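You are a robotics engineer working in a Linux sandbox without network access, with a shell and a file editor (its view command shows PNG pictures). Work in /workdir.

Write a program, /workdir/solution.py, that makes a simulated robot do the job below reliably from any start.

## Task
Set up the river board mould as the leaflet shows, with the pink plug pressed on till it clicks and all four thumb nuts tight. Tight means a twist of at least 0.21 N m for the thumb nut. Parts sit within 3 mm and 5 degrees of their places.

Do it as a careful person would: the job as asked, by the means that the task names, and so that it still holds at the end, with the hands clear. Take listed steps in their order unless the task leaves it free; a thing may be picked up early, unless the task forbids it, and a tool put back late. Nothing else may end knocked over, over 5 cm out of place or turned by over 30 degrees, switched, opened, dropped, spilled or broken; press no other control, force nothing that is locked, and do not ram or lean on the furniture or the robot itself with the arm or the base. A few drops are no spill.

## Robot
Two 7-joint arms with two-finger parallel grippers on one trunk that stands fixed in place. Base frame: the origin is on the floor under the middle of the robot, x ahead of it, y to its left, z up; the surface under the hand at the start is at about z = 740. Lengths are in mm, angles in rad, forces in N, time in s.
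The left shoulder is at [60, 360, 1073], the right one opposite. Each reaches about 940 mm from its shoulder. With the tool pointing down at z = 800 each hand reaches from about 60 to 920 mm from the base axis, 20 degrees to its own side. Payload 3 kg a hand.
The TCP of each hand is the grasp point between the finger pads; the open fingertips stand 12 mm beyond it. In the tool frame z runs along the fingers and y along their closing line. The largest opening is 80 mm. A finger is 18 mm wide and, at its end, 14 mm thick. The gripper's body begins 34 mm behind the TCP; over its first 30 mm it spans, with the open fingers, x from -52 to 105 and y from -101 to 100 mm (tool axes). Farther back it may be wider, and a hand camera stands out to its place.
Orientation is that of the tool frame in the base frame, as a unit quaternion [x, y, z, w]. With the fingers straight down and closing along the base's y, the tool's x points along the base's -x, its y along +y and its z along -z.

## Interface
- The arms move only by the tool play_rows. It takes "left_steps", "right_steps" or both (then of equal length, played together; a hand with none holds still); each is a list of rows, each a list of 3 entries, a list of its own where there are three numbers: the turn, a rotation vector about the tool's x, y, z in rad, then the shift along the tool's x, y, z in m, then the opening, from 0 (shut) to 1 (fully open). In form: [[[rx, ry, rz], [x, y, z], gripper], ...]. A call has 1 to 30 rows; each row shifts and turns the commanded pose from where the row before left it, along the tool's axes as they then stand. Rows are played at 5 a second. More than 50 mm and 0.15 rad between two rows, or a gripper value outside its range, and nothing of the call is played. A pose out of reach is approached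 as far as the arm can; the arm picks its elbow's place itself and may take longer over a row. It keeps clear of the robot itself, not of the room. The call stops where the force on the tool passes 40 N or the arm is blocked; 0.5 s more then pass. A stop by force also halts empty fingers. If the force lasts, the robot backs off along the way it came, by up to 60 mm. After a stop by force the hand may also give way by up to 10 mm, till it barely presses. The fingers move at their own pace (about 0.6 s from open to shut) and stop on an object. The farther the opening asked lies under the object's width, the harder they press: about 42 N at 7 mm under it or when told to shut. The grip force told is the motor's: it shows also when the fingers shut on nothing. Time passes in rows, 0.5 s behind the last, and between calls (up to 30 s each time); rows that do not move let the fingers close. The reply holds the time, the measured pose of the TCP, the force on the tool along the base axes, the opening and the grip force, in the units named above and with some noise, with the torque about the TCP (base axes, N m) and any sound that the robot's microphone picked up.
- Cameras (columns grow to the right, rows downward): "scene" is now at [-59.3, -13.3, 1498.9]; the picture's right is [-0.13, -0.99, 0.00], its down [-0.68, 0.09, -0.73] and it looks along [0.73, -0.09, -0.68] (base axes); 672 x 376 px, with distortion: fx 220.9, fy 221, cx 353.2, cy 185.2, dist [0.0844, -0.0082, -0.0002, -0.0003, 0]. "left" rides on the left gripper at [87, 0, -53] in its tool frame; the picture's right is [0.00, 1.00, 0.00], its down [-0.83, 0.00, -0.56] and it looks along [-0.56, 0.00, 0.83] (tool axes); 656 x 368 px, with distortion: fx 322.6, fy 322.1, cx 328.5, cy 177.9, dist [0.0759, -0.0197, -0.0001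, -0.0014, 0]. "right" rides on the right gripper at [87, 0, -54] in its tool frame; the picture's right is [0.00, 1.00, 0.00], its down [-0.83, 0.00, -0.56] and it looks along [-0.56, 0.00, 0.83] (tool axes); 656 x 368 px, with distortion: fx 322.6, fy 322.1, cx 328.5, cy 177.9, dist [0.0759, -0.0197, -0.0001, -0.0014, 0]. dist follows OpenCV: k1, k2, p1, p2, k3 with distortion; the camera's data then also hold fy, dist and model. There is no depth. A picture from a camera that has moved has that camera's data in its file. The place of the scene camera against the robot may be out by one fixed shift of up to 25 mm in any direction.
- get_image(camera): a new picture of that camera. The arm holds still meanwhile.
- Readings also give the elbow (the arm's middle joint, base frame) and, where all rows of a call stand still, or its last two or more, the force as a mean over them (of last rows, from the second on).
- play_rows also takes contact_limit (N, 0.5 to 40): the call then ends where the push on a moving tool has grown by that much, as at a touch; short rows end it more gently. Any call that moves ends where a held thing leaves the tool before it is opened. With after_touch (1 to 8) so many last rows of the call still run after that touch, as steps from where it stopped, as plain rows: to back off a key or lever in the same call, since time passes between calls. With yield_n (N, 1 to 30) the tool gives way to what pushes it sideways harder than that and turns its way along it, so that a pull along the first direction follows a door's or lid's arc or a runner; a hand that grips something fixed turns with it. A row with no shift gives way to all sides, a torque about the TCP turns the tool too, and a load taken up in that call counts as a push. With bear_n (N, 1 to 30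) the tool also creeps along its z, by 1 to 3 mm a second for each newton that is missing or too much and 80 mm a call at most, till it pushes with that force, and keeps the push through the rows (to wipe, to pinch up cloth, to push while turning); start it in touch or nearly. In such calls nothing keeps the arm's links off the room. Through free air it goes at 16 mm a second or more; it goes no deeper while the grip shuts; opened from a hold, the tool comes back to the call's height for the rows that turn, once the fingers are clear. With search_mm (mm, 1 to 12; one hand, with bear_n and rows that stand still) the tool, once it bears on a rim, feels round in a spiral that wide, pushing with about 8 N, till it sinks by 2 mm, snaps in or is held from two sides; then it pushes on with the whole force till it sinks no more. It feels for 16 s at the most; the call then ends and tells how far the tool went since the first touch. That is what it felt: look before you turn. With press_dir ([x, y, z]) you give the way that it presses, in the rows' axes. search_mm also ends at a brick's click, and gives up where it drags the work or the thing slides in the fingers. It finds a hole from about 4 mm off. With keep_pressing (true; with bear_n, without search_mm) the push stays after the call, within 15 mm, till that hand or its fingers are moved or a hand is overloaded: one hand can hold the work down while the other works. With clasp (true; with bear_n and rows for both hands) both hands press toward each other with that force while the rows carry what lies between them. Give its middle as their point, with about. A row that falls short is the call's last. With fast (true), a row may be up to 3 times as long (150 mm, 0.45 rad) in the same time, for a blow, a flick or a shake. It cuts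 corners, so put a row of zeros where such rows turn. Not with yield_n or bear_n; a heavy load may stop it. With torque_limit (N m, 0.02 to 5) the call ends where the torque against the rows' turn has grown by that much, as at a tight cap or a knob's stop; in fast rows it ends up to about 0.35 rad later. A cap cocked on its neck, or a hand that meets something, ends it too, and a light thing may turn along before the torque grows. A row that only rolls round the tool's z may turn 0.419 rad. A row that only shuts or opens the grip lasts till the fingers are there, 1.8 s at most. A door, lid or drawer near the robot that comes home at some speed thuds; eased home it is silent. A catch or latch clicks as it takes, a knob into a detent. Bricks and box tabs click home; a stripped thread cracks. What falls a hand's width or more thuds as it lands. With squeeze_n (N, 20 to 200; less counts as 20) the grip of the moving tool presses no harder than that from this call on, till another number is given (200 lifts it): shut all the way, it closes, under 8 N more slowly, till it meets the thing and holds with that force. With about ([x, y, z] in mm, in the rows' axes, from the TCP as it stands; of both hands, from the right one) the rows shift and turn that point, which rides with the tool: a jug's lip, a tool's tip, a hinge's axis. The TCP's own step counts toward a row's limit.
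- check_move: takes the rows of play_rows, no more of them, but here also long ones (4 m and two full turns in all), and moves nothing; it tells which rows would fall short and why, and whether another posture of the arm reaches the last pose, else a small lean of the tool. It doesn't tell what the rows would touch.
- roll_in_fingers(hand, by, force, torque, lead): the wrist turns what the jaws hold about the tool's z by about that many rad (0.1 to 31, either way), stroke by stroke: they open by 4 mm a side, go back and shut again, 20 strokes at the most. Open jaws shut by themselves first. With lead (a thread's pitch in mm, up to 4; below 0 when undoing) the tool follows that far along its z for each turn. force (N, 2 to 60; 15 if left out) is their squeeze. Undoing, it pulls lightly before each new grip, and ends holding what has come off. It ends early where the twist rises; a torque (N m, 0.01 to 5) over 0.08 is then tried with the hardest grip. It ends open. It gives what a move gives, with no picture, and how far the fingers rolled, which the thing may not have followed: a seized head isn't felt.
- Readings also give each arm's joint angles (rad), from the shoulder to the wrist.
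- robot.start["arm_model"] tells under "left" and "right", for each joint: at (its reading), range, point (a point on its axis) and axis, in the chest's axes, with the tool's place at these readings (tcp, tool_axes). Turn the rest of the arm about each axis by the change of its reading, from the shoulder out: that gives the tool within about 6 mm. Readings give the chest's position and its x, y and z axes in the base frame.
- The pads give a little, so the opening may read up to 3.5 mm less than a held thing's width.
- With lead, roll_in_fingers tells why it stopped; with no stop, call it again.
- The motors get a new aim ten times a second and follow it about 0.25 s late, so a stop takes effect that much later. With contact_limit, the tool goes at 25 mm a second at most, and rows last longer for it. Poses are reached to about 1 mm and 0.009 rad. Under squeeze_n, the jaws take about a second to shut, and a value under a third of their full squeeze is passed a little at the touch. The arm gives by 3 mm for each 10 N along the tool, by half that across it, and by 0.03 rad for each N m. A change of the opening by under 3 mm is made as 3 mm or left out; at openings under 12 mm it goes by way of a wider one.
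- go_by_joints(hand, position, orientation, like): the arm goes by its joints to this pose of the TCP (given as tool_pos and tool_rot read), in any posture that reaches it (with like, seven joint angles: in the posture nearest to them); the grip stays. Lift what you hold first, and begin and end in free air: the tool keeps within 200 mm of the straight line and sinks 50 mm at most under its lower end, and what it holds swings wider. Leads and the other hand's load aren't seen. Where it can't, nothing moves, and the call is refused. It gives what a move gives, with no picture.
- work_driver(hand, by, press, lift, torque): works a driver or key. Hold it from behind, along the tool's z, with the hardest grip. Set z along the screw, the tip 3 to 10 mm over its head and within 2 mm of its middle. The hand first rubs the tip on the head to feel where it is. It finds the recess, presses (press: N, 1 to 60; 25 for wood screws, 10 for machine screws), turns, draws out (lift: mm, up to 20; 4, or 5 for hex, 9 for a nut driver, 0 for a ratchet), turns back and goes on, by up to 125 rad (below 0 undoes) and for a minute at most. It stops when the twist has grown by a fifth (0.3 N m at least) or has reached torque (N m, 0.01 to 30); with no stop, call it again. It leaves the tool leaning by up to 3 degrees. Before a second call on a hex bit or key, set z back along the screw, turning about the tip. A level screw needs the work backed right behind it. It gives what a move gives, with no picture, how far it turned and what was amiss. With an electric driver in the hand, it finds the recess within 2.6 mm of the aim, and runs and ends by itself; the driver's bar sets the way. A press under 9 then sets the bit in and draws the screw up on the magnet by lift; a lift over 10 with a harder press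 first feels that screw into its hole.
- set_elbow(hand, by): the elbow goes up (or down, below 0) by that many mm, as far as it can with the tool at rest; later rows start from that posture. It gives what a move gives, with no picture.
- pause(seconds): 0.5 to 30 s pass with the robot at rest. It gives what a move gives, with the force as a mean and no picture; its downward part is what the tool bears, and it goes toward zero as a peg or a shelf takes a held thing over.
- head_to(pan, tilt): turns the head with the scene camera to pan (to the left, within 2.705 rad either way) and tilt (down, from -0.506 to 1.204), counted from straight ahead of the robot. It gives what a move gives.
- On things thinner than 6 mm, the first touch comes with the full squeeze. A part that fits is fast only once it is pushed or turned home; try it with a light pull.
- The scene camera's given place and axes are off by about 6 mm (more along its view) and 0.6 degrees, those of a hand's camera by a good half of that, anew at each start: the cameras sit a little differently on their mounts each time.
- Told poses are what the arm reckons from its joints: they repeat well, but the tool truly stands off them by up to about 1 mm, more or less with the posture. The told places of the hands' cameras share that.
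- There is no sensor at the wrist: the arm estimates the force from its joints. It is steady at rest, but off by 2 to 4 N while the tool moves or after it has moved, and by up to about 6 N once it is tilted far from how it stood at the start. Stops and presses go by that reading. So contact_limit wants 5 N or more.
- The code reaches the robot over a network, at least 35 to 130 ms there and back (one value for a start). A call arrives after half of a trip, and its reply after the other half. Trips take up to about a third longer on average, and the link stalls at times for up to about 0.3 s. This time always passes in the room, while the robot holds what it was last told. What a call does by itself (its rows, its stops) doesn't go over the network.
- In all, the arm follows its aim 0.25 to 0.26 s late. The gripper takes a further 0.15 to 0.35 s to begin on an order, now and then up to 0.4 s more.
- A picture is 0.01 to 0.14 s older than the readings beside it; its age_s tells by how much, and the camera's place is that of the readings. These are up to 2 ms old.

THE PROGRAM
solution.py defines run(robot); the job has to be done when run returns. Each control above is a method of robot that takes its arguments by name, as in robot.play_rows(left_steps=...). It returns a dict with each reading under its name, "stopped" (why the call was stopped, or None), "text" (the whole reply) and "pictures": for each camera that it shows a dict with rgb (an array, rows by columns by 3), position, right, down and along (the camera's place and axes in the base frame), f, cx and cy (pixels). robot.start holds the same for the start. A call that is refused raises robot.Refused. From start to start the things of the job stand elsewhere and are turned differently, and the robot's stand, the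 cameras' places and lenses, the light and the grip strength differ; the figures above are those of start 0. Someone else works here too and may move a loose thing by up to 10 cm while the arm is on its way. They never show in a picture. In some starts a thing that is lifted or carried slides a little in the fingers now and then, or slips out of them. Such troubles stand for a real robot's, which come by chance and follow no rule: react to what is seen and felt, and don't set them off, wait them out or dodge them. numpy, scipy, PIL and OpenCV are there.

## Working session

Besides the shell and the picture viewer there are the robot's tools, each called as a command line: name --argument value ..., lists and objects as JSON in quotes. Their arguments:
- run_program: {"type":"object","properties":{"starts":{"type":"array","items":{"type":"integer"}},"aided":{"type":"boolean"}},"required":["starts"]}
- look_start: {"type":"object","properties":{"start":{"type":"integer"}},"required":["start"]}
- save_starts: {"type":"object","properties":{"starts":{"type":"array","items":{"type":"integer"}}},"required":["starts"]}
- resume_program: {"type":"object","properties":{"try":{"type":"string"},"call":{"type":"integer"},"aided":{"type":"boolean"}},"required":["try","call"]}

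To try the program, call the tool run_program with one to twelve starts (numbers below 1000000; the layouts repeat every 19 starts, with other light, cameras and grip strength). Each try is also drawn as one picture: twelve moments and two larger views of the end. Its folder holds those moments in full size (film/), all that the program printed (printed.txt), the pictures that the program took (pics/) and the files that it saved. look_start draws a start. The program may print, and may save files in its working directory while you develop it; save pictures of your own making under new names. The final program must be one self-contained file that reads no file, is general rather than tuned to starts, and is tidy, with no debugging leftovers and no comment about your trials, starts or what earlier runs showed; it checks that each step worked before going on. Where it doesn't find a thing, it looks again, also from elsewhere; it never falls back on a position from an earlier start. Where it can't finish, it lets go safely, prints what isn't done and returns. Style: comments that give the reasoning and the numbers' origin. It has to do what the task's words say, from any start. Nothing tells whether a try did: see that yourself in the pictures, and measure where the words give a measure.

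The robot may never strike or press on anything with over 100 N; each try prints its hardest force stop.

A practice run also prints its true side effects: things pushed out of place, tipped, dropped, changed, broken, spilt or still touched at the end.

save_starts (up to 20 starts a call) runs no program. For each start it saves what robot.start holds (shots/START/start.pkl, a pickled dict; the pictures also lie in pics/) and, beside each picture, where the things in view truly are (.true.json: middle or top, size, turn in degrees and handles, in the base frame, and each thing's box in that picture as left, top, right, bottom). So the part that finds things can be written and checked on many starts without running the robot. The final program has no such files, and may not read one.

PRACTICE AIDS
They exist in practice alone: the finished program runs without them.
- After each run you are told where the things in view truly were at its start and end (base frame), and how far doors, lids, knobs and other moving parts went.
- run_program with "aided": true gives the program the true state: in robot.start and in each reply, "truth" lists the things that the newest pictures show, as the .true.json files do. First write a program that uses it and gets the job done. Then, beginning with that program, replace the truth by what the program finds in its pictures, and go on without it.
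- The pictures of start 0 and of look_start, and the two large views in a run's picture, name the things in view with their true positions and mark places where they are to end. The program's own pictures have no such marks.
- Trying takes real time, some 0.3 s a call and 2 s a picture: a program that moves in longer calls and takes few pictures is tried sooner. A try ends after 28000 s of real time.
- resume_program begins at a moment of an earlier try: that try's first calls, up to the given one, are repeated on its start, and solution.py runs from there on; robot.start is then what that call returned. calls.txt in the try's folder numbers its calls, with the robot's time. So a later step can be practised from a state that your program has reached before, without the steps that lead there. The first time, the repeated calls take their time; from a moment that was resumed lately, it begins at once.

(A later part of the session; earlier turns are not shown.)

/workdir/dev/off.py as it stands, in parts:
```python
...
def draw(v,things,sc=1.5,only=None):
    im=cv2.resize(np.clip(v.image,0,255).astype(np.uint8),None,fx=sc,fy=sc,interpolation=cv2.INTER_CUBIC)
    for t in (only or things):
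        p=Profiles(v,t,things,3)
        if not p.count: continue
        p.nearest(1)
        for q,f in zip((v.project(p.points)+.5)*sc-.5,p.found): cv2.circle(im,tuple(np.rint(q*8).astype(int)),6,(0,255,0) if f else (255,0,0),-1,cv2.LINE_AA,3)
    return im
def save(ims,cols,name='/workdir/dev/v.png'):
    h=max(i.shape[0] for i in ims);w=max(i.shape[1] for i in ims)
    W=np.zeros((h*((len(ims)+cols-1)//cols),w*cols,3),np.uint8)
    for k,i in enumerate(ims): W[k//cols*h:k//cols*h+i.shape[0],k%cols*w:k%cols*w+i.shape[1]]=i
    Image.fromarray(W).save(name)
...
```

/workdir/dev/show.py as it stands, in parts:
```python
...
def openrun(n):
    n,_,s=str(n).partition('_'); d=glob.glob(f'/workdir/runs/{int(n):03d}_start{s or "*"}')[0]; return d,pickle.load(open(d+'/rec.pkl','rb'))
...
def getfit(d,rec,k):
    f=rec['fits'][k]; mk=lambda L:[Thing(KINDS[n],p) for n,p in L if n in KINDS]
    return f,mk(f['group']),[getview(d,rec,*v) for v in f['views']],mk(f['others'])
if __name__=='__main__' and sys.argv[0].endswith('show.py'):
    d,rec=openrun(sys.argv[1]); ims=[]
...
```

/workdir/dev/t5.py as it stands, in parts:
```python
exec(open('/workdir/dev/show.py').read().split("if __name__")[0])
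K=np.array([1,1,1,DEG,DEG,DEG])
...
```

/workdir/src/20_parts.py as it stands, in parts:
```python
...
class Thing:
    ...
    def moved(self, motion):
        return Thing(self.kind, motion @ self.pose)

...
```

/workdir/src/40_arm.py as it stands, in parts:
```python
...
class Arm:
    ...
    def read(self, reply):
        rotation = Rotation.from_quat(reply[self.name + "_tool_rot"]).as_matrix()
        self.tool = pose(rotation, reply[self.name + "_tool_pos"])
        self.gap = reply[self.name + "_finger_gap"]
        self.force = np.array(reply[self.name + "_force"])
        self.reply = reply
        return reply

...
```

run_program --starts '[0,1,15]' --aided true

```text
start 0: the program ran to its end; ended at 653 s after 331 calls; force stops 0; side effects: none; picture: runs/012_start0/film.png
truly, at the start (base frame, mm): mould base middle [707.0, -113.0, 792.0], turned -88.0 degrees; long wall middle [745.0, 75.0, 770.0], turned -178.0 degrees; end wall middle [810.0, 206.0, 770.0], turned -88.0 degrees; walnut slab middle [718.0, 136.0, 762.0], turned 2.0 degrees; press block middle [660.0, 201.0, 760.0], turned -88.0 degrees; clamp bar middle [783.0, 260.0, 765.0], turned -88.0 degrees; long wall middle [759.0, -297.0, 770.0], turned 2.0 degrees; end wall middle [834.0, -423.0, 770.0], turned -88.0 degrees; maple slab middle [736.0, -361.0, 762.0], turned -178.0 degrees; press block middle [684.0, -429.0, 760.0], turned -88.0 degrees; clamp bar middle [811.0, -479.0, 765.0], turned -88.0 degrees; thick washer middle [746.0, 317.0, 761.0], turned -88.0 degrees; thick washer middle [811.0, 319.0, 761.0], turned -88.0 degrees; thick washer middle [778.0, -538.0, 761.0], turned -88.0 degrees; thick washer middle [843.0, -536.0, 761.0],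 turned -88.0 degrees; thumb nut middle [655.0, 258.0, 760.0], turned 2.0 degrees
truly, at the end (base frame, mm): mould base middle [707.0, -113.0, 792.0], turned -88.0 degrees; long wall middle [640.0, -115.0, 808.0], turned -88.0 degrees; end wall middle [703.0, 2.0, 790.0], turned -88.0 degrees; walnut slab middle [673.0, -120.0, 782.0], turned -92.0 degrees; press block middle [705.0, -59.0, 800.0], turned -87.0 degrees; clamp bar middle [734.0, 95.0, 757.0], turned -87.0 degrees; long wall middle [774.0, -111.0, 790.0], turned 93.0 degrees; end wall middle [712.0, -229.0, 806.0], turned -88.0 degrees; maple slab middle [741.0, -111.0, 782.0], turned 92.0 degrees; press block middle [709.0, -168.0, 800.0], turned 93.0 degrees; clamp bar middle [705.0, -57.0, 822.0], turned -87.0 degrees; thick washer middle [746.0, 317.0, 761.0], turned -88.0 degrees; thick washer middle [778.0, -539.0, 761.0], turned -88.0 degrees; thick washer middle [843.0, -536.0, 761.0], turned -88.0 degrees; thumb nut middle [655.0, 257.0, 760.0], turned 2.0 degrees; thumb nut middle [676.0, 317.0, 760.0], turned 2.0 degrees
Trying again: the mould is not where it was.
Trying again: the part slipped out of the left hand.
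Trying again: the clamp bar is not where it was.
The mould is not finished: the mould is not to be seen.

start 1: the program ran to its end; ended at 1569 s after 522 calls; force stops 0; side effects: none; picture: runs/012_start1/film.png
truly, at the start (base frame, mm): mould base middle [710.0, -176.0, 792.0], turned -94.0 degrees; long wall middle [768.0, 6.0, 770.0], turned 176.0 degrees; end wall middle [847.0, 130.0, 770.0], turned -94.0 degrees; walnut slab middle [747.0, 70.0, 762.0], turned -4.0 degrees; press block middle [697.0, 140.0, 760.0], turned -94.0 degrees; clamp bar middle [825.0, 187.0, 765.0], turned -94.0 degrees; long wall middle [743.0, -365.0, 770.0], turned -4.0 degrees; end wall middle [804.0, -498.0, 770.0], turned -94.0 degrees; maple slab middle [713.0, -426.0, 762.0], turned 176.0 degrees; press block middle [654.0, -488.0, 760.0], turned -94.0 degrees; clamp bar middle [775.0, -552.0, 765.0], turned -94.0 degrees; thick washer middle [794.0, 247.0, 761.0], turned -94.0 degrees; thick washer middle [859.0, 243.0, 761.0], turned -94.0 degrees; thick washer middle [736.0, -607.0, 761.0], turned -94.0 degrees; thick washer middle [801.0, -611.0, 761.0], turned -94.0 degrees; thumb nut middle [698.0, 197.0, 760.0], turned -4.0 degrees
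truly, at the end (base frame, mm): mould base middle [709.0, -176.0, 792.0], turned -94.0 degrees; long wall middle [642.0, -172.0, 790.0], turned -93.0 degrees; end wall middle [716.0, -61.0, 807.0], turned -94.0 degrees; walnut slab middle [675.0, -175.0, 782.0], turned -94.0 degrees; press block middle [705.0, -231.0, 800.0], turned -93.0 degrees; clamp bar middle [712.0, -121.0, 813.0], turned -94.0 degrees; long wall middle [776.0, -180.0, 790.0], turned 86.0 degrees; end wall middle [703.0, -292.0, 790.0], turned -93.0 degrees; maple slab middle [744.0, -178.0, 782.0], turned 86.0 degrees; press block middle [714.0, -121.0, 800.0], turned -94.0 degrees; clamp bar middle [706.0, -231.0, 813.0], turned -94.0 degrees; thick washer middle [646.0, -117.0, 819.0], turned -124.0 degrees; thick washer middle [639.0, -227.0, 819.0], turned -137.0 degrees; thick washer middle [780.0, -126.0, 819.0], turned -55.0 degrees; thick washer middle [773.0, -235.0, 819.0], turned -58.0 degrees; thumb nut middle [646.0, -117.0, 829.0], turned -44.0 degrees
Trying again: the walnut slab is not where it was.
Trying again: the thumb nut is not where it was.
Trying again: the thumb nut is not where it was.
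The mould is set up.

start 15: the program ran to its end; ended at 489 s after 221 calls; force stops 0; side effects: none; picture: runs/012_start15/film.png
truly, at the start (base frame, mm): mould base middle [741.0, -147.0, 792.0], turned -90.0 degrees; long wall middle [785.0, 39.0, 770.0], turned -180.0 degrees; end wall middle [855.0, 168.0, 770.0], turned -90.0 degrees; walnut slab middle [760.0, 102.0, 762.0], turned 0.0 degrees; press block middle [705.0, 168.0, 760.0], turned -90.0 degrees; clamp bar middle [830.0, 223.0, 765.0], turned -90.0 degrees; long wall middle [786.0, -333.0, 770.0], turned 0.0 degrees; end wall middle [856.0, -462.0, 770.0], turned -90.0 degrees; maple slab middle [761.0, -396.0, 762.0], turned -180.0 degrees; press block middle [706.0, -462.0, 760.0], turned -90.0 degrees; clamp bar middle [831.0, -517.0, 765.0], turned -90.0 degrees; thick washer middle [795.0, 281.0, 761.0], turned -90.0 degrees; thick washer middle [860.0, 281.0, 761.0], turned -90.0 degrees; thick washer middle [796.0, -575.0, 761.0], turned -90.0 degrees; thumb nut middle [702.0, 225.0, 760.0], turned 0.0 degrees; thumb nut middle [725.0, 284.0, 760.0], turned 0.0 degrees
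truly, at the end (base frame, mm): mould base middle [741.0, -147.0, 792.0], turned -90.0 degrees; long wall middle [785.0, 39.0, 770.0], turned -180.0 degrees; end wall middle [855.0, 168.0, 770.0], turned -90.0 degrees; walnut slab middle [762.0, 102.0, 762.0], turned -1.0 degrees; press block middle [705.0, 168.0, 760.0], turned -90.0 degrees; clamp bar middle [830.0, 223.0, 765.0], turned -90.0 degrees; long wall middle [786.0, -333.0, 770.0], turned 0.0 degrees; end wall middle [856.0, -462.0, 770.0], turned -90.0 degrees; maple slab middle [761.0, -396.0, 762.0], turned -180.0 degrees; press block middle [706.0, -462.0, 760.0], turned -90.0 degrees; clamp bar middle [831.0, -517.0, 765.0], turned -90.0 degrees; thick washer middle [796.0, -575.0, 761.0], turned -90.0 degrees; thick washer middle [861.0, -575.0, 761.0], turned -90.0 degrees; thumb nut middle [702.0, 225.0, 760.0], turned 0.0 degrees; thumb nut middle [725.0, 284.0, 760.0], turned 0.0 degrees; thumb nut middle [703.0, -519.0, 760.0], turned 0.0 degrees
Trying again: the mould is not where it was.
Trying again: the mould is not where it was.
Trying again: the mould is not where it was.
Trying again: the mould is not where it was.
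Trying again: the mould is not where it was.
The mould is not finished: the mould is not where it was.
```

```bash
cd /workdir && grep "^#" runs/012_start1/log.txt | grep -v "^# held" | cut -c1-330
```

```text
# stock 151s [ 710.61 -175.98  751.96    0.     -0.     -3.87] {} [ 1.69 -0.32  3.49 -0.45  0.42  0.11] [-2.02  5.04  6.82  0.18  0.34  0.33]
#    long[45,186,0,180] long[45,-186,0,0] mapl[20,-250,0,0] waln[20,249,0,0] clam[90,370,9,0] clam[90,-371,8,0] end [115,315,0,0] end [115,-316,0,0] pres[-35,-316,0,0] pres[-35,315,0,0] plug[130,-70,0,0] thum[-38,-373,0,0] thum[-15,-432,0,0] thum[-15,432,1,0] thum[-38,373,1,0] wash[55,-429,8,0] wash[120,-429,8,0] wash[120,428,9,
# ==== plug [130. -70.] -> [  0. -90.] right [-0.19  0.   31.95] [11.13  0.   -5.  ] 150.62
# lowered rise 10.0 [ 0.32 -0.05  1.21  0.07  0.02  0.21]
# pressed [ 1.52  0.05 -0.19  0.08 -0.1   0.21]
# checked [ 0.12 -0.22 -0.1  -0.   -0.01  0.  ]
# ==== walnut slab [ 20. 249.] -> [-34.8   0. ] right [-1.74 -0.92 18.28] [86.22 -0.   20.  ] 179.77
# TROUBLE take the walnut slab is not where it was
# stock 24s [ 711.02 -176.28  751.96    0.      0.     -3.86] {} [ 1.69 -0.32  3.49 -0.45  0.42  0.11] [-2.02  5.04  6.82  0.18  0.34  0.33]
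#    long[45,186,1,-180] long[45,-186,0,0] mapl[20,-249,0,0] clam[90,370,9,0] clam[90,-370,9,0] end [115,315,1,0] end [115,-315,0,0] pres[-35,-315,0,0] pres[-35,315,0,0] thum[-38,-372,0,0] thum[-15,-432,0,0] thum[-15,431,1,0] thum[-38,372,1,0] wash[55,-428,9,0] wash[120,-428,9,0] wash[120,428,9,0] wash[55,428,9,0] waln[76,263,0,
# ==== walnut slab [ 76. 263.] -> [-34.8   0. ] left [-20.48  -3.39  18.95] [-93.86  -0.    -5.  ] 208.93
# lowered rise 0.0 [ 0.04 -0.6   1.45 -0.08 -0.22  0.18]
# checked [ 1.5   0.48  0.26  0.   -0.03 -0.01]
# ==== maple slab [  20. -250.] -> [34.  0.] right [ 0.  3. 19.] [86.16  0.   -0.  ] 238.01
# lowered rise 0.0 [ 0.44  0.52  0.36  0.14 -0.07 -0.07]
# checked [-1.1   0.23  0.11  0.    0.02 -0.21]
# ==== long wall [  44. -186.] -> [67.  0.] right [ 0.  0. 35.] [86.27  0.   -0.  ] 262.08
# lowered rise 61.0 [ 0.28  0.54  0.83 -0.03 -0.01  0.19]
# checked [ 1.03 -0.45  0.06  0.    0.01  0.14]
# ==== long wall [ 45. 186.] -> [-67.   0.] right [20.48 -0.   34.95] [86.18 -0.   -5.  ] 286.66
# lowered rise 61.0 [ 0.65 -0.11 36.58  0.08 -0.12 -0.3 ]
# checked [-0.11 -2.76  0.01  0.01 -0.   -0.13]
# ==== end wall [ 114. -315.] -> [   0. -116.] right [-20.   0.  35.] [-3.73  0.    0.  ] 312.02
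# lowered rise 36.0 [ 0.06 -0.19  0.75 -0.13 -0.03 -0.07]
# checked [-0.48  0.19  0.03 -0.   -0.01  0.03]
# ==== end wall [116. 315.] -> [  0. 116.] left [-6.36  0.   34.59] [ -3.69  -0.   -15.  ] 332.2
# lowered rise 36.0 [-0.21 -0.26 35.06  0.14  0.49  0.09]
# lowered rise 36.0 [ 0.75 -0.14 20.25 -0.02  0.52 -0.02]
# checked [ 1.37 -1.43  0.09  0.   -0.01  1.43]
# ==== press block [ -34. -316.] -> [ 0. 55.] right [ 0.  0. 16.] [-3.87  0.    0.  ] 364.19
# lowered rise 16.0 [ 0.57  0.74  0.18 -0.19 -0.05 -0.05]
# checked [ 0.6   0.64  0.08 -0.   -0.01 -0.08]
# ==== press block [-34. 316.] -> [  0. -55.] right [-31.03   0.    15.82] [ -3.72   0.   -10.  ] 383.91
# lowered rise 16.0 [-0.53 -0.27  0.33  0.14 -0.17  0.23]
# checked [-0.56  0.22  0.08 -0.   -0.04  0.28]
# ==== clamp bar [  89. -371.] -> [  0. -55.] right [20.  0. 14.] [-3.63  0.    0.  ] 404.7
# lowered rise 24.9 [ 1.41  0.28  0.35  0.11 -0.24  0.1 ]
# checked [ 1.27  0.55  0.09 -0.   -0.01  0.07]
# ==== clamp bar [ 92. 370.] -> [ 0. 55.] left [-2.03  0.   13.59] [ -3.66   0.   -15.  ] 426.92
# lowered rise 22.57 [-0.88  0.48 -1.67 -0.03  0.02 -0.15]
# checked [ 0.42  0.75  0.2   0.   -0.    0.4 ]
# ==== washer [  54. -429.] -> [67. 55.] right [0. 0. 9.] [11.29  0.    0.  ] 450.58
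# lowered rise 9.9 [ 0.57  0.11  0.02 -0.02  0.15 -0.22]
# checked [ 0.49  0.29  0.05  0.   -0.    0.  ]
# ==== washer [ 56. 429.] -> [-67.  55.] left [0. 0. 9.] [-33.76  -0.     0.  ] 478.15
# lowered rise 9.9 [ 0.15  0.39  0.52 -0.19  0.16  0.06]
# checked [ 0.94 -0.59  0.05  0.   -0.    0.  ]
# ==== washer [ 120. -429.] -> [ 67. -55.] right [-0.65  0.    8.95] [11.19 -0.   -5.  ] 504.21
# lowered rise 9.12 [ 0.11  0.51  0.12 -0.04  0.06  0.14]
# checked [ 0.7   0.59  0.05  0.   -0.   -0.  ]
# ==== washer [122. 428.] -> [-67. -55.] left [-1.9   0.    8.59] [-48.7   0.  -15. ] 530.6
# lowered rise 7.57 [ 0.6   0.13  0.35  0.12 -0.05  0.01]
# checked [ 1.32 -0.76  0.08  0.   -0.    0.  ]
# ==== thumb nut [ -39. -373.] -> [ 67. -55.] right [ 0.  0. 16.] [11.35  0.    0.  ] 551.45
# lowered rise 12.0 [ 0.9  -0.03  5.95 -0.03  0.18  0.11]
# checked [ 0.4  -0.05 -0.04 -0.    0.    0.  ]
# ==== thumb nut [ -15. -431.] -> [-67. -55.] right [ 0.  0. 16.] [11.1  0.   0. ] 781.88
# lowered rise 12.0 [ 0.43 -0.28  6.41  0.21 -0.03 -0.51]
# checked [ 0.57  0.45 -0.02 -0.    0.   -0.  ]
# ==== thumb nut [-38. 373.] -> [-67.  55.] left [ 0.  0. 16.] [-33.9  -0.    0. ] 1001.59
# lowered rise 12.0 [ 1.43 -0.8   6.14 -0.32  0.03 -0.04]
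# checked [-0.9   0.08 -0.   -0.   -0.    0.  ]
# ==== STAGE thumb nut
# staged [ 10. 180.  -0.   0.  -0. -90.] 17.46
# ==== thumb nut [ 10. 180.] -> [67. 55.] right [ 0.  0. 16.] [11.02  0.    0.  ] 1227.61
# TROUBLE take the thumb nut is not where it was
# stock 14s [ 709.22 -176.51  751.96   -0.      0.     -3.68] {} [ 1.69 -0.32  3.49 -0.45  0.42  0.11] [-2.02  5.04  6.82  0.18  0.34  0.33]
#    thum[11,182,1,-90] stic[55,-428,0,-180] stic[120,-429,0,-180] stic[123,429,0,-180] stic[58,429,0,-180] fenc[210,0,0,0]
# ==== thumb nut [ 11. 182.] -> [67. 55.] right [ 0.  0. 16.] [11.32 -0.    0.  ] 1247.07
# TROUBLE take the thumb nut is not where it was
# stock 16s [ 709.62 -176.6   751.96    0.     -0.     -3.83] {} [ 1.69 -0.32  3.49 -0.45  0.42  0.11] [-2.02  5.04  6.82  0.18  0.34  0.33]
#    thum[11,182,0,-90] stic[56,-428,0,-180] stic[121,-428,0,-180] stic[121,429,0,-180] stic[56,429,0,-180] fenc[210,0,0,0]
# ==== thumb nut [ 11. 182.] -> [67. 55.] right [ 0.  0. 16.] [11.17  0.    0.  ] 1269.43
# lowered rise 12.0 [ 0.67  0.43  6.49 -0.2  -0.4  -0.26]
# checked [ 0.12  0.55 -0.01 -0.    0.    0.  ]
# END 1468.85
```

View /workdir/runs/012_start1/film.png

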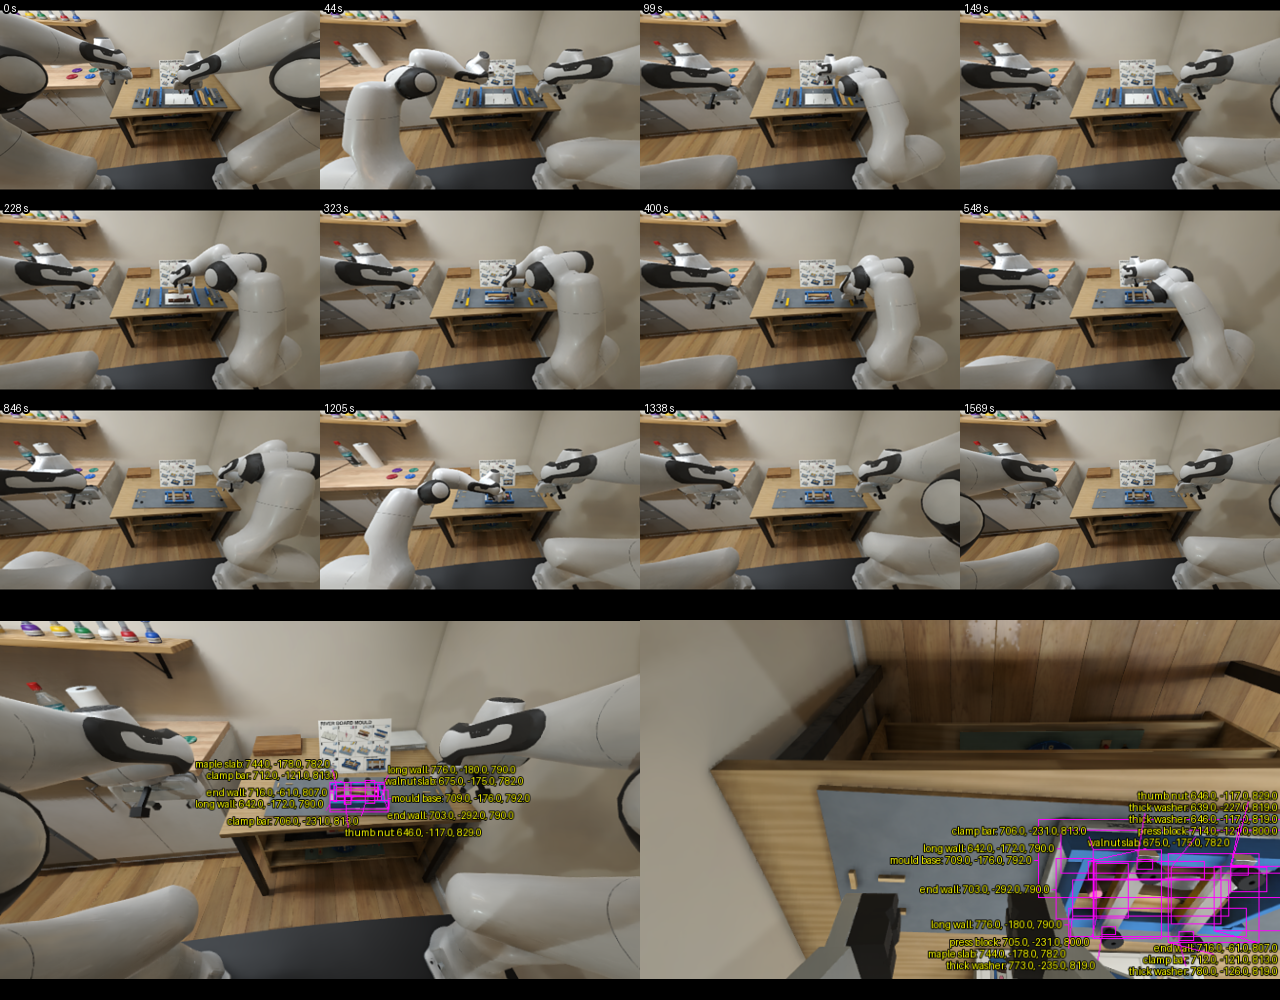

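```bash
cd /workdir && grep -A14 "==== thumb nut \[ -39" runs/012_start1/log.txt >/dev/null; grep -n "roll " runs/012_start1/log.txt | cut -c1-520 | head -8; echo; awk '/==== long wall \[ 45/,/==== end wall \[ 114/' runs/012_start1/log.txt | tail -n 19 | cut -c1-170; awk '/==== end wall \[116/,/==== press/' runs/012_start1/log.txt | tail -n 44 | grep -v "see_in\|image" | cut -c1-170
```

```text
686:383 roll {hand: right, by: 31, lead: 1.0, torque: 0.3} t 739.5 [ 773.6 -236.1  838.3] F [ 1.7  1.1 -0.5] gap 41.6 0.0  fingers rolled: 17.802 | strokes: 7
687:384 roll {hand: right, by: 31, lead: 1.0, torque: 0.3} t 803.2 [ 773.9 -235.9  836.1] F [ 1.2  1.  -0.3] gap 41.6 0.1  fingers rolled: 15.708 | strokes: 6
688:385 roll {hand: right, by: 31, lead: 1.0, torque: 0.3} t 839.1 [ 773.8 -236.1  835.6] F [ 0.6  0.1 -0.5] gap 41.6 0.1 the twist at the wrist rose to the torque asked for fingers rolled: 4.555 | strokes: 4 | stopped: the twist at the wrist rose to the torque asked for
730:409 roll {hand: right, by: 31, lead: 1.0, torque: 0.3} t 938.0 [ 640.  -226.6  841.6] F [ 1.3  0.2 -0.2] gap 41.6 0.0  fingers rolled: 17.977 | strokes: 7
731:410 roll {hand: right, by: 31, lead: 1.0, torque: 0.3} t 1001.2 [ 639.8 -226.   839.6] F [ 1.3  1.1 -1. ] gap 41.6 0.1  fingers rolled: 15.708 | strokes: 6
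732:411 roll {hand: right, by: 31, lead: 1.0, torque: 0.3} t 1037.5 [ 639.8 -226.8  839.8] F [ 1.4  1.3 -1.1] gap 41.6 0.1 the twist at the wrist rose to the torque asked for fingers rolled: 4.102 | strokes: 4 | stopped: the twist at the wrist rose to the torque asked for
775:436 roll {hand: left, by: 31, lead: 1.0, torque: 0.3} t 1141.0 [ 646.2 -116.6  841.2] F [ 1.8 -0.9 -1.1] gap 41.6 0.1  fingers rolled: 19.373 | strokes: 7
776:437 roll {hand: left, by: 31, lead: 1.0, torque: 0.3} t 1205.1 [ 646.5 -117.2  839.8] F [ 0.  -3.  -1.1] gap 41.6 0.0  fingers rolled: 15.708 | strokes: 6

  fit 58 <genexpr> long wall 1 sup 0.98 n 64 [-0.06  0.    0.1  -0.02  0.06 -0.  ] +- [0.16 0.06 0.28 0.29 0.27 0.06] 0.0s
# held [-0.27 -0.01 -0.06 -0.02  0.11  0.23]
  fit 59 find_mould mould base 5 sup 0.85 n 1066 [ 0.15 -0.04  0.52 -0.02 -0.02 -0.05] +- [0.05 0.11 0.1  0.03 0.03 0.04] 0.5s
137 play {right: 3} t 291.5 [ 642.3 -192.5  869.5] F [ 0.1  0.6 -1.6] gap 19.9 35.1  
138 play {right: 3} t 292.7 [ 643.4 -192.7  872.4] F [ 0.7  0.6 -1.6] gap 19.9 35.3  
139 play {right: 3} t 293.9 [ 642.8 -193.4  870.9] F [-0.2 -0.4 -2.8] gap 19.9 34.6  
140 play {right: 3} t 295.2 [ 642.7 -192.3  871.4] F [ 0.1 -0.2 -2.1] gap 19.9 34.5  
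141 play {right: 3} t 296.4 [ 643.6 -193.3  871.8] F [-0.1  1.9 -2.9] gap 19.9 34.8  
142 play {right: 26, contact_limit: 8} t 299.9 [ 643.6 -193.1  843.4] F [-0.1  0.1 -0.7] gap 19.9 34.3 stopped in row 14 (right hand): TOUCH 
143 play {right: 18, contact_limit: 10} t 301.2 [ 643.6 -193.1  843.4] F [-0.5  0.3  0.2] gap 19.9 35.1 stopped in row 4 (right hand): TOUCH 
144 play {right: 18, contact_limit: 10} t 302.5 [ 643.6 -193.1  843.4] F [ 0.4  0.5 -0.5] gap 19.9 35.0 stopped in row 3 (right hand): TOUCH 
# lowered rise 61.0 [ 0.65 -0.11 36.58  0.08 -0.12 -0.3 ]
145 play {right: 3} t 303.9 [ 643.6 -193.1  843.3] F [ 0.2  0.6 -0.4] gap 25.9 0.0  
146 play {right: 6} t 305.7 [ 643.3 -193.5  886.7] F [-0.3  0.2 -0.4] gap 25.9 0.0  
147 image right
  fit 60 find_mould mould base 5 sup 0.78 n 574 [ 0.3   0.4   0.14 -0.   -0.01 -0.06] +- [0.17 0.25 0.18 0.03 0.03 0.07] 0.3s
  fit 61 check long wall 1 sup 0.44 n 186 [-0.11 -2.76  0.01  0.01 -0.   -0.13] +- [0.8  0.09 0.29 0.1  0.1  0.05] 0.1s
# checked [-0.11 -2.76  0.01  0.01 -0.   -0.13]
# ==== end wall [ 114. -315.] -> [   0. -116.] right [-20.   0.  35.] [-3.73  0.    0.  ] 312.02
  fit 79 <genexpr> end wall 1 sup 0.98 n 63 [-0.16 -0.   -0.5  -0.09 -1.22  0.05] +- [0.33 0.13 0.8  0.28 0.68 0.15] 0.0s
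# held [-0.55 -0.07 -0.22 -0.17 -0.04 -0.01]
  fit 80 find_mould mould base 7 sup 0.76 n 602 [ 0.19  0.21  0.46 -0.01 -0.01 -0.08] +- [0.11 0.08 0.16 0.03 0.03 0.07] 0.2s
179 play {left: 5} t 356.9 [709.9 -61.2 850.1] F [ 0.  -2.  -0.5] gap 11.5 35.0  
180 play {left: 3} t 358.1 [711.1 -59.9 851.1] F [-0.3 -2.6 -0.8] gap 11.5 35.1  
  fit 81 <genexpr> end wall 1 sup 0.89 n 65 [-0.06  0.01 -0.04 -0.07  0.01  0.02] +- [0.18 0.11 0.18 0.27 0.14 0.14] 0.0s
  fit 82 <genexpr> end wall 1 sup 0.90 n 64 [-0.3  -0.01 -0.17 -0.06 -0.11  0.03] +- [0.33 0.12 0.73 0.28 0.66 0.15] 0.0s
# held [-0.6  -0.06 -0.26 -0.23 -0.02  0.01]
  fit 83 find_mould mould base 7 sup 0.75 n 875 [-0.11  0.08  0.47 -0.   -0.   -0.05] +- [0.06 0.05 0.12 0.03 0.03 0.05] 0.4s
182 play {left: 3} t 359.9 [709.7 -59.1 845.7] F [ 0.6 -3.1  0.8] gap 11.5 34.6  
183 play {left: 3} t 361.1 [711.  -59.9 845.7] F [ 0.4 -2.4 -0.5] gap 11.5 34.8  
184 play {left: 3} t 362.3 [709.4 -60.  846.3] F [ 0.  -2.5 -0.4] gap 11.5 34.7  
185 play {left: 3} t 363.5 [710.5 -58.8 845. ] F [-0.9 -2.4 -1.1] gap 11.5 35.2  
186 play {left: 3} t 364.8 [709.9 -59.6 845.9] F [ 1.6 -2.7 -1.7] gap 11.5 34.8  
187 play {left: 18, contact_limit: 8} t 366.8 [709.9 -59.8 841.2] F [ 1.  -2.6 -0.1] gap 11.2 35.4 stopped in row 7 (left hand): TOUCH 
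# lowered rise 36.0 [-0.21 -0.26 35.06  0.14  0.49  0.09]
188 play {left: 6} t 368.7 [680.   -7.7 887.1] F [ 0.3 -3.6 -0.7] gap 11.2 34.7  
  fit 84 <genexpr> end wall 1 sup 0.81 n 62 [-0.02  0.02 -0.04 -0.03  0.01  0.06] +- [0.19 0.14 0.19 0.28 0.15 0.15] 0.0s
  fit 85 <genexpr> end wall 1 sup 0.99 n 68 [-0.65  0.07  0.13  0.    3.66  0.06] +- [0.35 0.12 0.55 0.27 0.63 0.14] 0.0s
# held [-0.63 -0.04 -0.3  -0.27 -0.01  0.07]
  fit 86 find_mould mould base 7 sup 0.83 n 615 [ 0.34  0.16  0.54 -0.01 -0.01  0.01] +- [0.13 0.08 0.17 0.03 0.03 0.07] 0.2s
190 play {left: 5} t 370.7 [711.1 -60.1 851.3] F [-0.7 -1.2 -0.4] gap 11.2 35.1  
  fit 87 <genexpr> end wall 1 sup 0.79 n 62 [-0.02  0.   -0.04 -0.02  0.01  0.02] +- [0.19 0.14 0.19 0.28 0.15 0.15] 0.0s
  fit 88 <genexpr> end wall 1 sup 0.93 n 67 [-0.54  0.01  0.14  0.02  3.36  0.04] +- [0.33 0.12 0.54 0.26 0.53 0.14] 0.0s
# held [-0.65 -0.04 -0.34 -0.29  0.    0.09]
  fit 89 find_mould mould base 7 sup 0.78 n 865 [-0.46 -0.06  0.52 -0.01 -0.01  0.11] +- [0.06 0.05 0.11 0.03 0.03 0.06] 0.4s
192 play {left: 3} t 372.4 [709.7 -60.  845.7] F [-0.3 -1.3  0.6] gap 11.2 35.0  
193 play {left: 3} t 373.6 [709.9 -58.7 845.2] F [-0.5 -2.   0.9] gap 11.2 35.7  
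194 play {left: 3} t 374.8 [709.8 -59.9 846.3] F [-0.6 -2.   0.7] gap 11.2 35.3  
195 play {left: 3} t 376.0 [709.7 -59.1 845.3] F [-1.3 -2.4  0.5] gap 11.2 34.9  
196 play {left: 18, contact_limit: 8} t 378.5 [710.8 -59.2 836.3] F [ 0.4 -1.2 -1.2] gap 11.2 35.2 stopped in row 9 (left hand): TOUCH 
197 play {left: 16, contact_limit: 10} t 380.4 [710.5 -59.2 828.7] F [-0.3 -2.   0.5] gap 11.2 35.3 stopped in row 7 (left hand): TOUCH 
198 play {left: 13, contact_limit: 10} t 382.1 [710.7 -59.5 826.3] F [ 0.3 -1.8  1.8] gap 11.2 35.5 stopped in row 5 (left hand): TOUCH 
# lowered rise 36.0 [ 0.75 -0.14 20.25 -0.02  0.52 -0.02]
199 play {left: 3} t 383.6 [709.8 -59.6 826.2] F [ 0.  -2.   1.7] gap 18.2 0.0  
200 play {left: 7} t 385.6 [709.7 -59.1 886.5] F [ 0.8 -2.4  1.2] gap 18.2 0.1  
  fit 90 find_mould mould base 7 sup 0.96 n 486 [-0.09  0.16  0.4  -0.01 -0.01 -0.17] +- [0.26 0.06 0.16 0.03 0.03 0.07] 0.3s
  fit 91 check end wall 1 sup 0.61 n 82 [ 1.37 -1.43  0.09  0.   -0.01  1.43] +- [0.93 0.14 0.29 0.1  0.1  0.19] 0.0s
# checked [ 1.37 -1.43  0.09  0.   -0.01  1.43]
# ==== press block [ -34. -316.] -> [ 0. 55.] right [ 0.  0. 16.] [-3.87  0.    0.  ] 364.19
```

```bash
cd /workdir && for s in 0 15; do grep "^#" runs/012_start$s/log.txt | grep -v "^# held\|^#    " | cut -c1-130 | head -n $((s==0?42:9)); echo; done; grep -n "fit .* \(find_mould\|take\)" runs/012_start15/log.txt | cut -c1-120| head -14; grep "take" runs/012_start1/log.txt | awk '{print $4,$5,$(NF-20),$(NF-19),$(NF-18),$(NF-17)}' >/dev/null; grep "fit.* take thumb" runs/012_start1/log.txt | cut -c1-110
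```

```text
# stock 147s [ 707.22 -112.48  751.65    0.     -0.      2.07] {} [ 1.63  0.08 -0.15 -0.15 -0.23  0.3 ] [ 1.7   1.61 -0.89 -0.04  
# ==== plug [130. -70.] -> [  0. -90.] right [-0.36  0.   31.82] [ 17.07   0.   -10.  ] 147.35
# lowered rise 10.0 [ 0.41  0.49  1.41  0.14  0.   -0.16]
# pressed [ 0.81  0.39 -0.09  0.19 -0.33 -0.16]
# checked [ 0.41 -0.14 -0.05  0.   -0.    0.  ]
# ==== walnut slab [ 20. 249.] -> [-34.8   0. ] left [ 0.   -0.92 19.  ] [-88.   0.   0.] 176.08
# lowered rise 0.0 [ 1.11 -0.87  2.07 -0.13 -0.25  0.  ]
# lowered rise 0.0 [ 0.58 -0.63  1.9  -0.13 -0.28 -0.06]
# checked [ 4.28  0.69  0.45 -0.   -0.07 -3.55]
# ==== maple slab [  20. -250.] -> [34.  0.] right [ 0.  3. 19.] [92.01 -0.   -0.  ] 206.92
# lowered rise 0.0 [ 0.21  0.23  0.47 -0.1   0.2   0.01]
# checked [-1.25  0.82  0.06 -0.    0.04  0.17]
# ==== long wall [  45. -186.] -> [67.  0.] right [ 0.  0. 35.] [92.06 -0.   -0.  ] 234.03
# lowered rise 61.0 [ 0.49 -0.13  0.81 -0.01  0.06  0.2 ]
# checked [ 0.07 -0.42  0.25  0.   -0.08  0.26]
# ==== long wall [ 45. 187.] -> [-67.   0.] left [ 0.  0. 35.] [-88.01   0.     0.  ] 263.65
# lowered rise 61.0 [ 0.3  -0.23 20.74 -0.76 -0.37 -0.06]
# checked [ 0.41  0.31  0.01 -0.    0.    0.15]
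# ==== end wall [114. 316.] -> [  0. 116.] left [ 0.  0. 35.] [ 1.99  0.   -0.  ] 295.05
# lowered rise 36.0 [ 0.64 -0.26  1.06 -0.25  0.01  0.35]
# checked [ 0.45 -0.44  0.05  0.   -0.01 -0.37]
# ==== end wall [ 115. -315.] -> [   0. -116.] right [-20.   0.  35.] [ 2.08  0.   -0.  ] 323.0
# lowered rise 36.0 [-0.05 -0.09 20.71  0.19  0.   -0.13]
# checked [ 0.16  0.91  0.01 -0.   -0.   -0.52]
# ==== press block [-35. 316.] -> [ 0. 55.] left [ 0.  0. 16.] [ 2.07  0.   -0.  ] 354.75
# lowered rise 16.0 [ 0.18 -0.51  0.59 -0.15 -0.16  0.42]
# checked [ 0.25 -0.55  0.15  0.   -0.01  0.44]
# ==== press block [ -36. -315.] -> [  0. -55.] right [20.  0. 16.] [182.15  -0.     0.  ] 374.28
# lowered rise 16.0 [-0.02  0.17  0.2   0.02 -0.04 -0.24]
# TROUBLE check the mould is not where it was
# stock 13s [ 707.47 -112.84  751.65   -0.      0.      2.01] {} [ 1.63  0.08 -0.15 -0.15 -0.23  0.3 ] [ 1.7   1.61 -0.89 -0.04  0
# ==== press block [ -0. -54.] -> [  0. -55.] right [20.  0. 16.] [182.01   0.    -0.  ] 411.46
# lowered rise 16.0 [ 0.32 -0.18  0.39 -0.09 -0.21  0.15]
# checked [ 0.23  0.17  0.02 -0.    0.01  0.57]
# ==== clamp bar [ 89. 372.] -> [ 0. 55.] left [ 0.  0. 14.] [ 1.82 -0.    0.  ] 437.87
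# TROUBLE fit_part the part slipped out of the left hand
# stock 26s [ 707.27 -112.46  751.65   -0.     -0.      2.08] {} [ 1.63  0.08 -0.15 -0.15 -0.23  0.3 ] [ 1.7   1.61 -0.89 -0.04  0
# ==== clamp bar [  90. -370.] -> [ 0. 55.] right [ 0.  0. 14.] [ 2.08  0.   -0.  ] 477.22
# lowered rise 24.9 [0.35 0.44 9.2  0.13 0.07 0.08]
# checked [ 3.72 -0.11  0.03 -0.    0.01  1.07]
# ==== clamp bar [  91. -369.] -> [  0. -55.] right [-20.   0.  14.] [ 2.01  0.   -0.  ] 513.37
# TROUBLE take the clamp bar is not where it was

# stock 145s [ 740.37 -146.87  751.7     0.     -0.      0.06] {} [ 4.77  3.97  5.65 -0.15  0.25 -0.31] [-2.51  4.59  2.55  0.02 -
# ==== plug [130. -70.] -> [  0. -90.] right [-0.54  0.   31.28] [ 15.06   0.   -20.  ] 144.78
# lowered rise 10.0 [ 0.89  0.24  1.2   0.16 -0.2  -0.2 ]
# pressed [ 0.69  0.14  0.1   0.22 -0.67 -0.2 ]
# checked [ 0.21 -0.15 -0.12 -0.   -0.01  0.  ]
# ==== walnut slab [ 21. 249.] -> [-34.8   0. ] left [-1.74 -0.92 18.28] [-89.92   0.   -20.  ] 174.06
# TROUBLE fit_part the mould is not where it was
# stock 16s [ 740.75 -146.8   751.7    -0.     -0.      0.02] {} [ 4.77  3.97  5.65 -0.15  0.25 -0.31] [-2.51  4.59  2.55  0.02 -0
# ==== walnut slab [ 20. 248.] -> [-34.8   0. ] left [-1.74 -0.92 18.28] [-89.98  -0.   -20.  ] 215.11

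31:  fit 0 take plug 1 sup 0.98 n 64 [-1.19 -0.18 -0.09 -0.   -0.   -0.  ] +- [0.46 0.14 0.51 0.05 0.05 0.  ] 0.0s
34:  fit 1 take plug 1 sup 0.96 n 65 [ 0.9   0.17  0.18 -0.    0.    0.  ] +- [0.54 0.14 0.29 0.05 0.05 0.  ] 0.0s
47:  fit 6 find_mould mould base 1 sup 0.95 n 502 [-0.42 -0.58 -0.19  0.05 -0.    0.15] +- [0.07 0.04 0.06 0.02 0.03 0.0
53:  fit 9 find_mould mould base 1 sup 0.91 n 704 [-0.12 -0.05 -0.08  0.04 -0.01 -0.05] +- [0.03 0.03 0.05 0.02 0.02 0.0
62:  fit 10 find_mould mould base 1 sup 0.90 n 287 [ 0.11  0.36 -0.1   0.01  0.01 -0.08] +- [0.15 0.07 0.12 0.03 0.03 0.
70:  fit 12 take walnut slab 1 sup 0.99 n 92 [-1.73 -0.44  0.67 -0.   -0.   -0.12] +- [0.72 0.16 0.43 0.05 0.05 0.14] 0.
73:  fit 13 take walnut slab 1 sup 0.81 n 134 [ 0.07  0.01 -0.17 -0.    0.    0.15] +- [0.44 0.05 0.1  0.05 0.05 0.05] 0
86:  fit 18 find_mould mould base 2 sup 0.93 n 172 [ 0.86  0.59 -0.05 -0.    0.   -0.03] +- [0.2  0.14 0.22 0.03 0.03 0.
92:  fit 21 find_mould mould base 2 sup 0.45 n 573 [ 0.16 -0.07  0.24 -0.01 -0.   -0.02] +- [0.05 0.09 0.11 0.03 0.03 0.
118:  fit 22 take walnut slab 1 sup 1.00 n 94 [-2.   -0.02  0.59  0.   -0.   -0.03] +- [0.65 0.13 0.4  0.05 0.05 0.12] 0
121:  fit 23 take walnut slab 1 sup 0.87 n 131 [ 0.26  0.13 -0.17 -0.    0.02 -0.16] +- [0.45 0.05 0.11 0.05 0.04 0.05] 
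134:  fit 28 find_mould mould base 2 sup 0.95 n 178 [ 0.17  0.28 -0.07 -0.    0.    0.02] +- [0.19 0.14 0.22 0.03 0.03 0
140:  fit 31 find_mould mould base 2 sup 0.49 n 582 [ 0.14 -0.06  0.4  -0.01 -0.02 -0.02] +- [0.03 0.07 0.06 0.03 0.02 0
166:  fit 32 take walnut slab 1 sup 0.98 n 92 [-1.33  0.07  0.73  0.   -0.    0.12] +- [0.7  0.14 0.43 0.05 0.05 0.13] 0
  fit 188 take thumb nut 1 sup 0.86 n 85 [-0.64  0.13 -0.15 -0.    0.   -0.  ] +- [0.3  0.14 0.57 0.05 0.05 0.
  fit 189 take thumb nut 1 sup 0.80 n 93 [ 0.35  0.13 -0.07 -0.    0.    0.  ] +- [0.47 0.17 0.44 0.05 0.05 0.
  fit 200 take thumb nut 1 sup 0.84 n 85 [-0.22 -0.06 -0.1   0.    0.    0.  ] +- [0.3  0.15 0.57 0.05 0.05 0.
  fit 201 take thumb nut 1 sup 0.74 n 93 [ 0.2   0.42 -0.05  0.    0.    0.  ] +- [0.48 0.17 0.45 0.05 0.05 0.
  fit 212 take thumb nut 1 sup 0.99 n 83 [-0.14 -0.31 -0.16  0.    0.    0.  ] +- [0.29 0.15 0.56 0.05 0.05 0.
  fit 213 take thumb nut 1 sup 0.87 n 91 [-0.01  0.31  0.01 -0.    0.    0.  ] +- [0.45 0.16 0.44 0.05 0.05 0.
  fit 224 take thumb nut 1 sup 0.92 n 85 [-0.44 -0.11 -0.17  0.    0.    0.  ] +- [0.29 0.14 0.57 0.05 0.05 0.
  fit 225 take thumb nut 1 sup 0.77 n 93 [-0.03 -0.12 -0.22 -0.    0.   -0.  ] +- [0.49 0.14 0.46 0.05 0.05 0.
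  fit 228 take thumb nut 1 sup 0.93 n 85 [-1.97  0.99  0.05 -0.   -0.    0.  ] +- [0.32 0.12 0.56 0.05 0.05 0.
  fit 229 take thumb nut 1 sup 0.50 n 92 [-0.03 -0.39 -0.02  0.   -0.    0.  ] +- [0.6  0.13 0.47 0.05 0.05 0.
  fit 230 take thumb nut 1 sup 0.91 n 85 [ 0.14  0.46  0.02 -0.   -0.    0.  ] +- [0.32 0.12 0.56 0.05 0.05 0.
  fit 231 take thumb nut 1 sup 0.63 n 90 [-0.39  0.13 -0.1  -0.   -0.    0.  ] +- [0.53 0.09 0.47 0.05 0.05 0.
  fit 232 take thumb nut 1 sup 0.93 n 85 [ 0.42  0.55  0.05 -0.   -0.    0.  ] +- [0.32 0.12 0.57 0.05 0.05 0.
  fit 233 take thumb nut 1 sup 0.71 n 90 [-0.07  0.07 -0.13  0.   -0.    0.  ] +- [0.52 0.1  0.47 0.05 0.05 0.awk: cmd. line:1: (FILENAME=- FNR=5) fatal: attempt to access field -9
```

```bash
cd /workdir && cat > dev/sh.py <<'P'
# usage: sh.py cols scale RUN:fit[:view] ...  whole pictures with the fitted group
import sys
exec(open('/workdir/dev/show.py').read().split("if __name__")[0])
ims=[]
for a in sys.argv[3:]:
    r,k,*n=a.split(':'); d,rec=openrun(r)
    f,g,vs,o=getfit(d,rec,int(k)); g=[t.moved(f['motion']) for t in g]
    im=draw(vs[int(n[0]) if n else -1],g+o,float(sys.argv[2]),g); cv2.putText(im,a+' '+f['by'],(3,14),0,.5,(255,255,0)); ims.append(im)
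save(ims,int(sys.argv[1]))
P
awk '/==== walnut/,/==== maple/' runs/012_start0/log.txt | grep -v image | cut -c1-150 | sed -n '1,60p' | grep -v "^[0-9]* play {left: 3}"; grep -n "check long\|check end\|TROUBLE check" -B1 runs/012_start0/log.txt | cut -c1-110
```

```text
# ==== walnut slab [ 20. 249.] -> [-34.8   0. ] left [ 0.   -0.92 19.  ] [-88.   0.   0.] 176.08
44 play {right: 12} t 121.5 [ 439.5 -449.6 1032.3] F [0.2 1.  1.2] gap 24.1 0.0  
45 play {left: 14} t 124.9 [719.4 137.  887. ] F [-2.1 -2.2 -0.5] gap 49.0 0.0  
  fit 12 take walnut slab 1 sup 0.97 n 118 [ 0.61 -0.37  0.61 -0.    0.   -0.14] +- [0.58 0.07 0.46 0.05 0.05 0.08] 0.0s
47 play {left: 5} t 126.8 [720.8 137.5 800.5] F [ 0.1 -2.3 -0.1] gap 49.0 0.1  
  fit 13 take walnut slab 1 sup 0.91 n 106 [-0.64  0.12  0.65 -0.   -0.   -0.09] +- [0.55 0.04 0.16 0.05 0.05 0.05] 0.0s
50 play {left: 9, contact_limit: 10} t 130.7 [717.7 135.2 771.7] F [-2.3 -1.1  0.1] gap 49.0 0.1  
52 play {left: 11} t 135.2 [717.8 135.4 886.6] F [-2.3 -1.6 -5. ] gap 39.9 42.3  
  fit 14 <genexpr> walnut slab 1 sup 0.91 n 57 [ 0.    0.04 -0.12  0.04  0.07  0.7 ] +- [0.19 0.07 0.13 0.29 0.12 0.07] 0.0s
  fit 15 <genexpr> walnut slab 1 sup 0.90 n 56 [ 0.37  0.04 -0.11  0.01  0.16  0.73] +- [0.47 0.12 0.35 0.29 0.35 0.12] 0.0s
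# held [-0.46  0.03 -0.56  0.04 -0.2   0.7 ]
54 play {left: 15} t 139.1 [718.7 -76.6 885.6] F [-1.1  0.3 -1.2] gap 39.0 41.8  
  fit 16 <genexpr> walnut slab 1 sup 0.05 n 54 [ 0.01  0.14  0.01 -0.02 -0.    0.11] +- [0.2  0.15 0.19 0.3  0.15 0.16] 0.0s
  fit 17 <genexpr> walnut slab 1 sup 0.10 n 54 [ 2.08  0.09  3.89 -0.01 -4.24  0.04] +- [0.91 0.17 1.53 0.3  1.74 0.18] 0.0s
# held [-0.46  0.17 -0.55  0.02 -0.2   0.82]
  fit 18 find_mould mould base 2 sup 0.92 n 267 [ 1.   -0.03  0.18 -0.   -0.    0.05] +- [0.03 0.07 0.08 0.03 0.03 0.04] 0.1s
56 play {left: 7} t 141.4 [ 671.6 -113.9  798.1] F [-0.2 -2.9 -1.6] gap 39.0 42.1  
  fit 19 <genexpr> walnut slab 1 sup 0.06 n 53 [ 0.    0.12  0.03 -0.02 -0.01  0.09] +- [0.2  0.16 0.19 0.3  0.15 0.16] 0.0s
  fit 20 <genexpr> walnut slab 1 sup 0.08 n 53 [ 0.01  0.11  4.56 -0.02 -4.8   0.09] +- [0.93 0.16 1.29 0.3  1.47 0.17] 0.0s
# held [-0.45  0.29 -0.52 -0.   -0.21  0.91]
  fit 21 find_mould mould base 2 sup 0.78 n 455 [ 0.21 -0.14  0.52 -0.01 -0.02 -0.04] +- [0.03 0.05 0.08 0.03 0.02 0.04] 0.3s
63 play {left: 6, contact_limit: 8} t 149.9 [ 673.2 -114.4  792.2] F [-1.9  0.6  0.1] gap 39.0 41.5 stopped in row 6 (left hand): TOUCH 
# lowered rise 0.0 [ 1.11 -0.87  2.07 -0.13 -0.25  0.  ]
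64 play {left: 7} t 152.1 [720.6 -76.6 886.7] F [ 0.1 -2.8 -1.8] gap 39.0 42.3  
  fit 22 <genexpr> walnut slab 1 sup 0.13 n 52 [ 0.01  0.16  0.05 -0.02 -0.01  0.06] +- [0.2  0.14 0.19 0.3  0.15 0.16] 0.0s
  fit 23 <genexpr> walnut slab 1 sup 0.09 n 53 [ 3.12  0.1   3.76 -0.   -3.98  0.03] +- [0.97 0.17 1.5  0.3  1.76 0.18] 0.0s
# held [-0.44  0.45 -0.47 -0.02 -0.22  0.97]
  fit 24 find_mould mould base 2 sup 0.89 n 270 [-0.34  0.37  0.15 -0.01  0.   -0.01] +- [0.03 0.07 0.08 0.03 0.03 0.04] 0.1s
66 play {left: 7} t 154.4 [ 672.8 -113.6  799.1] F [-1.9  0.2 -0.4] gap 39.0 41.9  
  fit 25 <genexpr> walnut slab 1 sup 0.17 n 52 [ 0.01  0.12  0.03 -0.01  0.    0.01] +- [0.2  0.12 0.18 0.3  0.14 0.13] 0.0s
  fit 26 <genexpr> walnut slab 1 sup 0.20 n 55 [-0.97  0.07  4.31 -0.02 -5.51  0.06] +- [0.89 0.16 0.93 0.3  1.41 0.17] 0.0s
# held [-0.43  0.56 -0.45 -0.04 -0.22  0.98]
  fit 27 find_mould mould base 2 sup 0.75 n 467 [ 0.35 -0.27  0.66 -0.01 -0.    0.  ] +- [0.03 0.05 0.06 0.03 0.02 0.05] 0.2s
70 play {left: 6, contact_limit: 8} t 159.2 [ 672.4 -114.1  792.1] F [0.1 1.2 5. ] gap 39.0 42.8  
# lowered rise 0.0 [ 0.58 -0.63  1.9  -0.13 -0.28 -0.06]
72 play {left: 9} t 163.7 [ 671.4 -113.9  887.1] F [-1.  -2.1 -3.2] gap 45.0 0.2  
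  fit 28 find_mould mould base 2 sup 0.93 n 470 [-0.11 -0.01  0.5  -0.02 -0.01  0.01] +- [0.04 0.06 0.09 0.03 0.03 0.04] 0.1s
  fit 29 check walnut slab 1 sup 0.92 n 131 [ 4.28  0.69  0.45 -0.   -0.07 -3.55] +- [0.41 0.06 0.25 0.1  0.1  0.06] 0.0s
# checked [ 4.28  0.69  0.45 -0.   -0.07 -3.55]
# ==== maple slab [  20. -250.] -> [34.  0.] right [ 0.  3. 19.] [92.01 -0.   -0.  ] 206.92
198-  fit 52 find_mould mould base 4 sup 0.95 n 479 [-0.1  -0.02  0.54  0.01  0.01 -0.09] +- [0.06 0.15 0.12 0
199:  fit 53 check long wall 1 sup 1.00 n 173 [ 0.07 -0.42  0.25  0.   -0.08  0.26] +- [0.2  0.07 0.2  0.1  0.
--
239-  fit 64 find_mould mould base 5 sup 0.90 n 620 [ 0.24  0.19  0.99 -0.01 -0.01 -0.12] +- [0.09 0.22 0.16 0
240:  fit 65 check long wall 1 sup 0.40 n 171 [ 0.41  0.31  0.01 -0.    0.    0.15] +- [1.06 0.09 0.3  0.1  0.
--
278-  fit 76 find_mould mould base 6 sup 0.78 n 595 [-0.24 -0.24  0.76 -0.01 -0.01 -0.09] +- [0.09 0.07 0.18 0
279:  fit 77 check end wall 1 sup 0.98 n 94 [ 0.45 -0.44  0.05  0.   -0.01 -0.37] +- [0.33 0.11 0.29 0.1  0.1 
--
322-  fit 88 find_mould mould base 7 sup 0.74 n 857 [ 0.12 -0.36  0.57  0.01 -0.01 -0.06] +- [0.06 0.07 0.14 0
323:  fit 89 check end wall 1 sup 0.51 n 92 [ 0.16  0.91  0.01 -0.   -0.   -0.52] +- [0.74 0.14 0.3  0.1  0.1 
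--
402-  fit 112 find_mould mould base 9 sup 0.50 n 772 [-0.45  0.07  0.1  -0.   -0.   -0.11] +- [0.16 0.11 0.15 
403:# TROUBLE check the mould is not where it was
```

```bash
cd /workdir && python3 dev/sh.py 3 1 12_0:14 12_0:16 12_0:29 12_15:21 12_1:229 12_1:61 12_0:89 12_1:91 12_1:85
```

```text
(no output)
```

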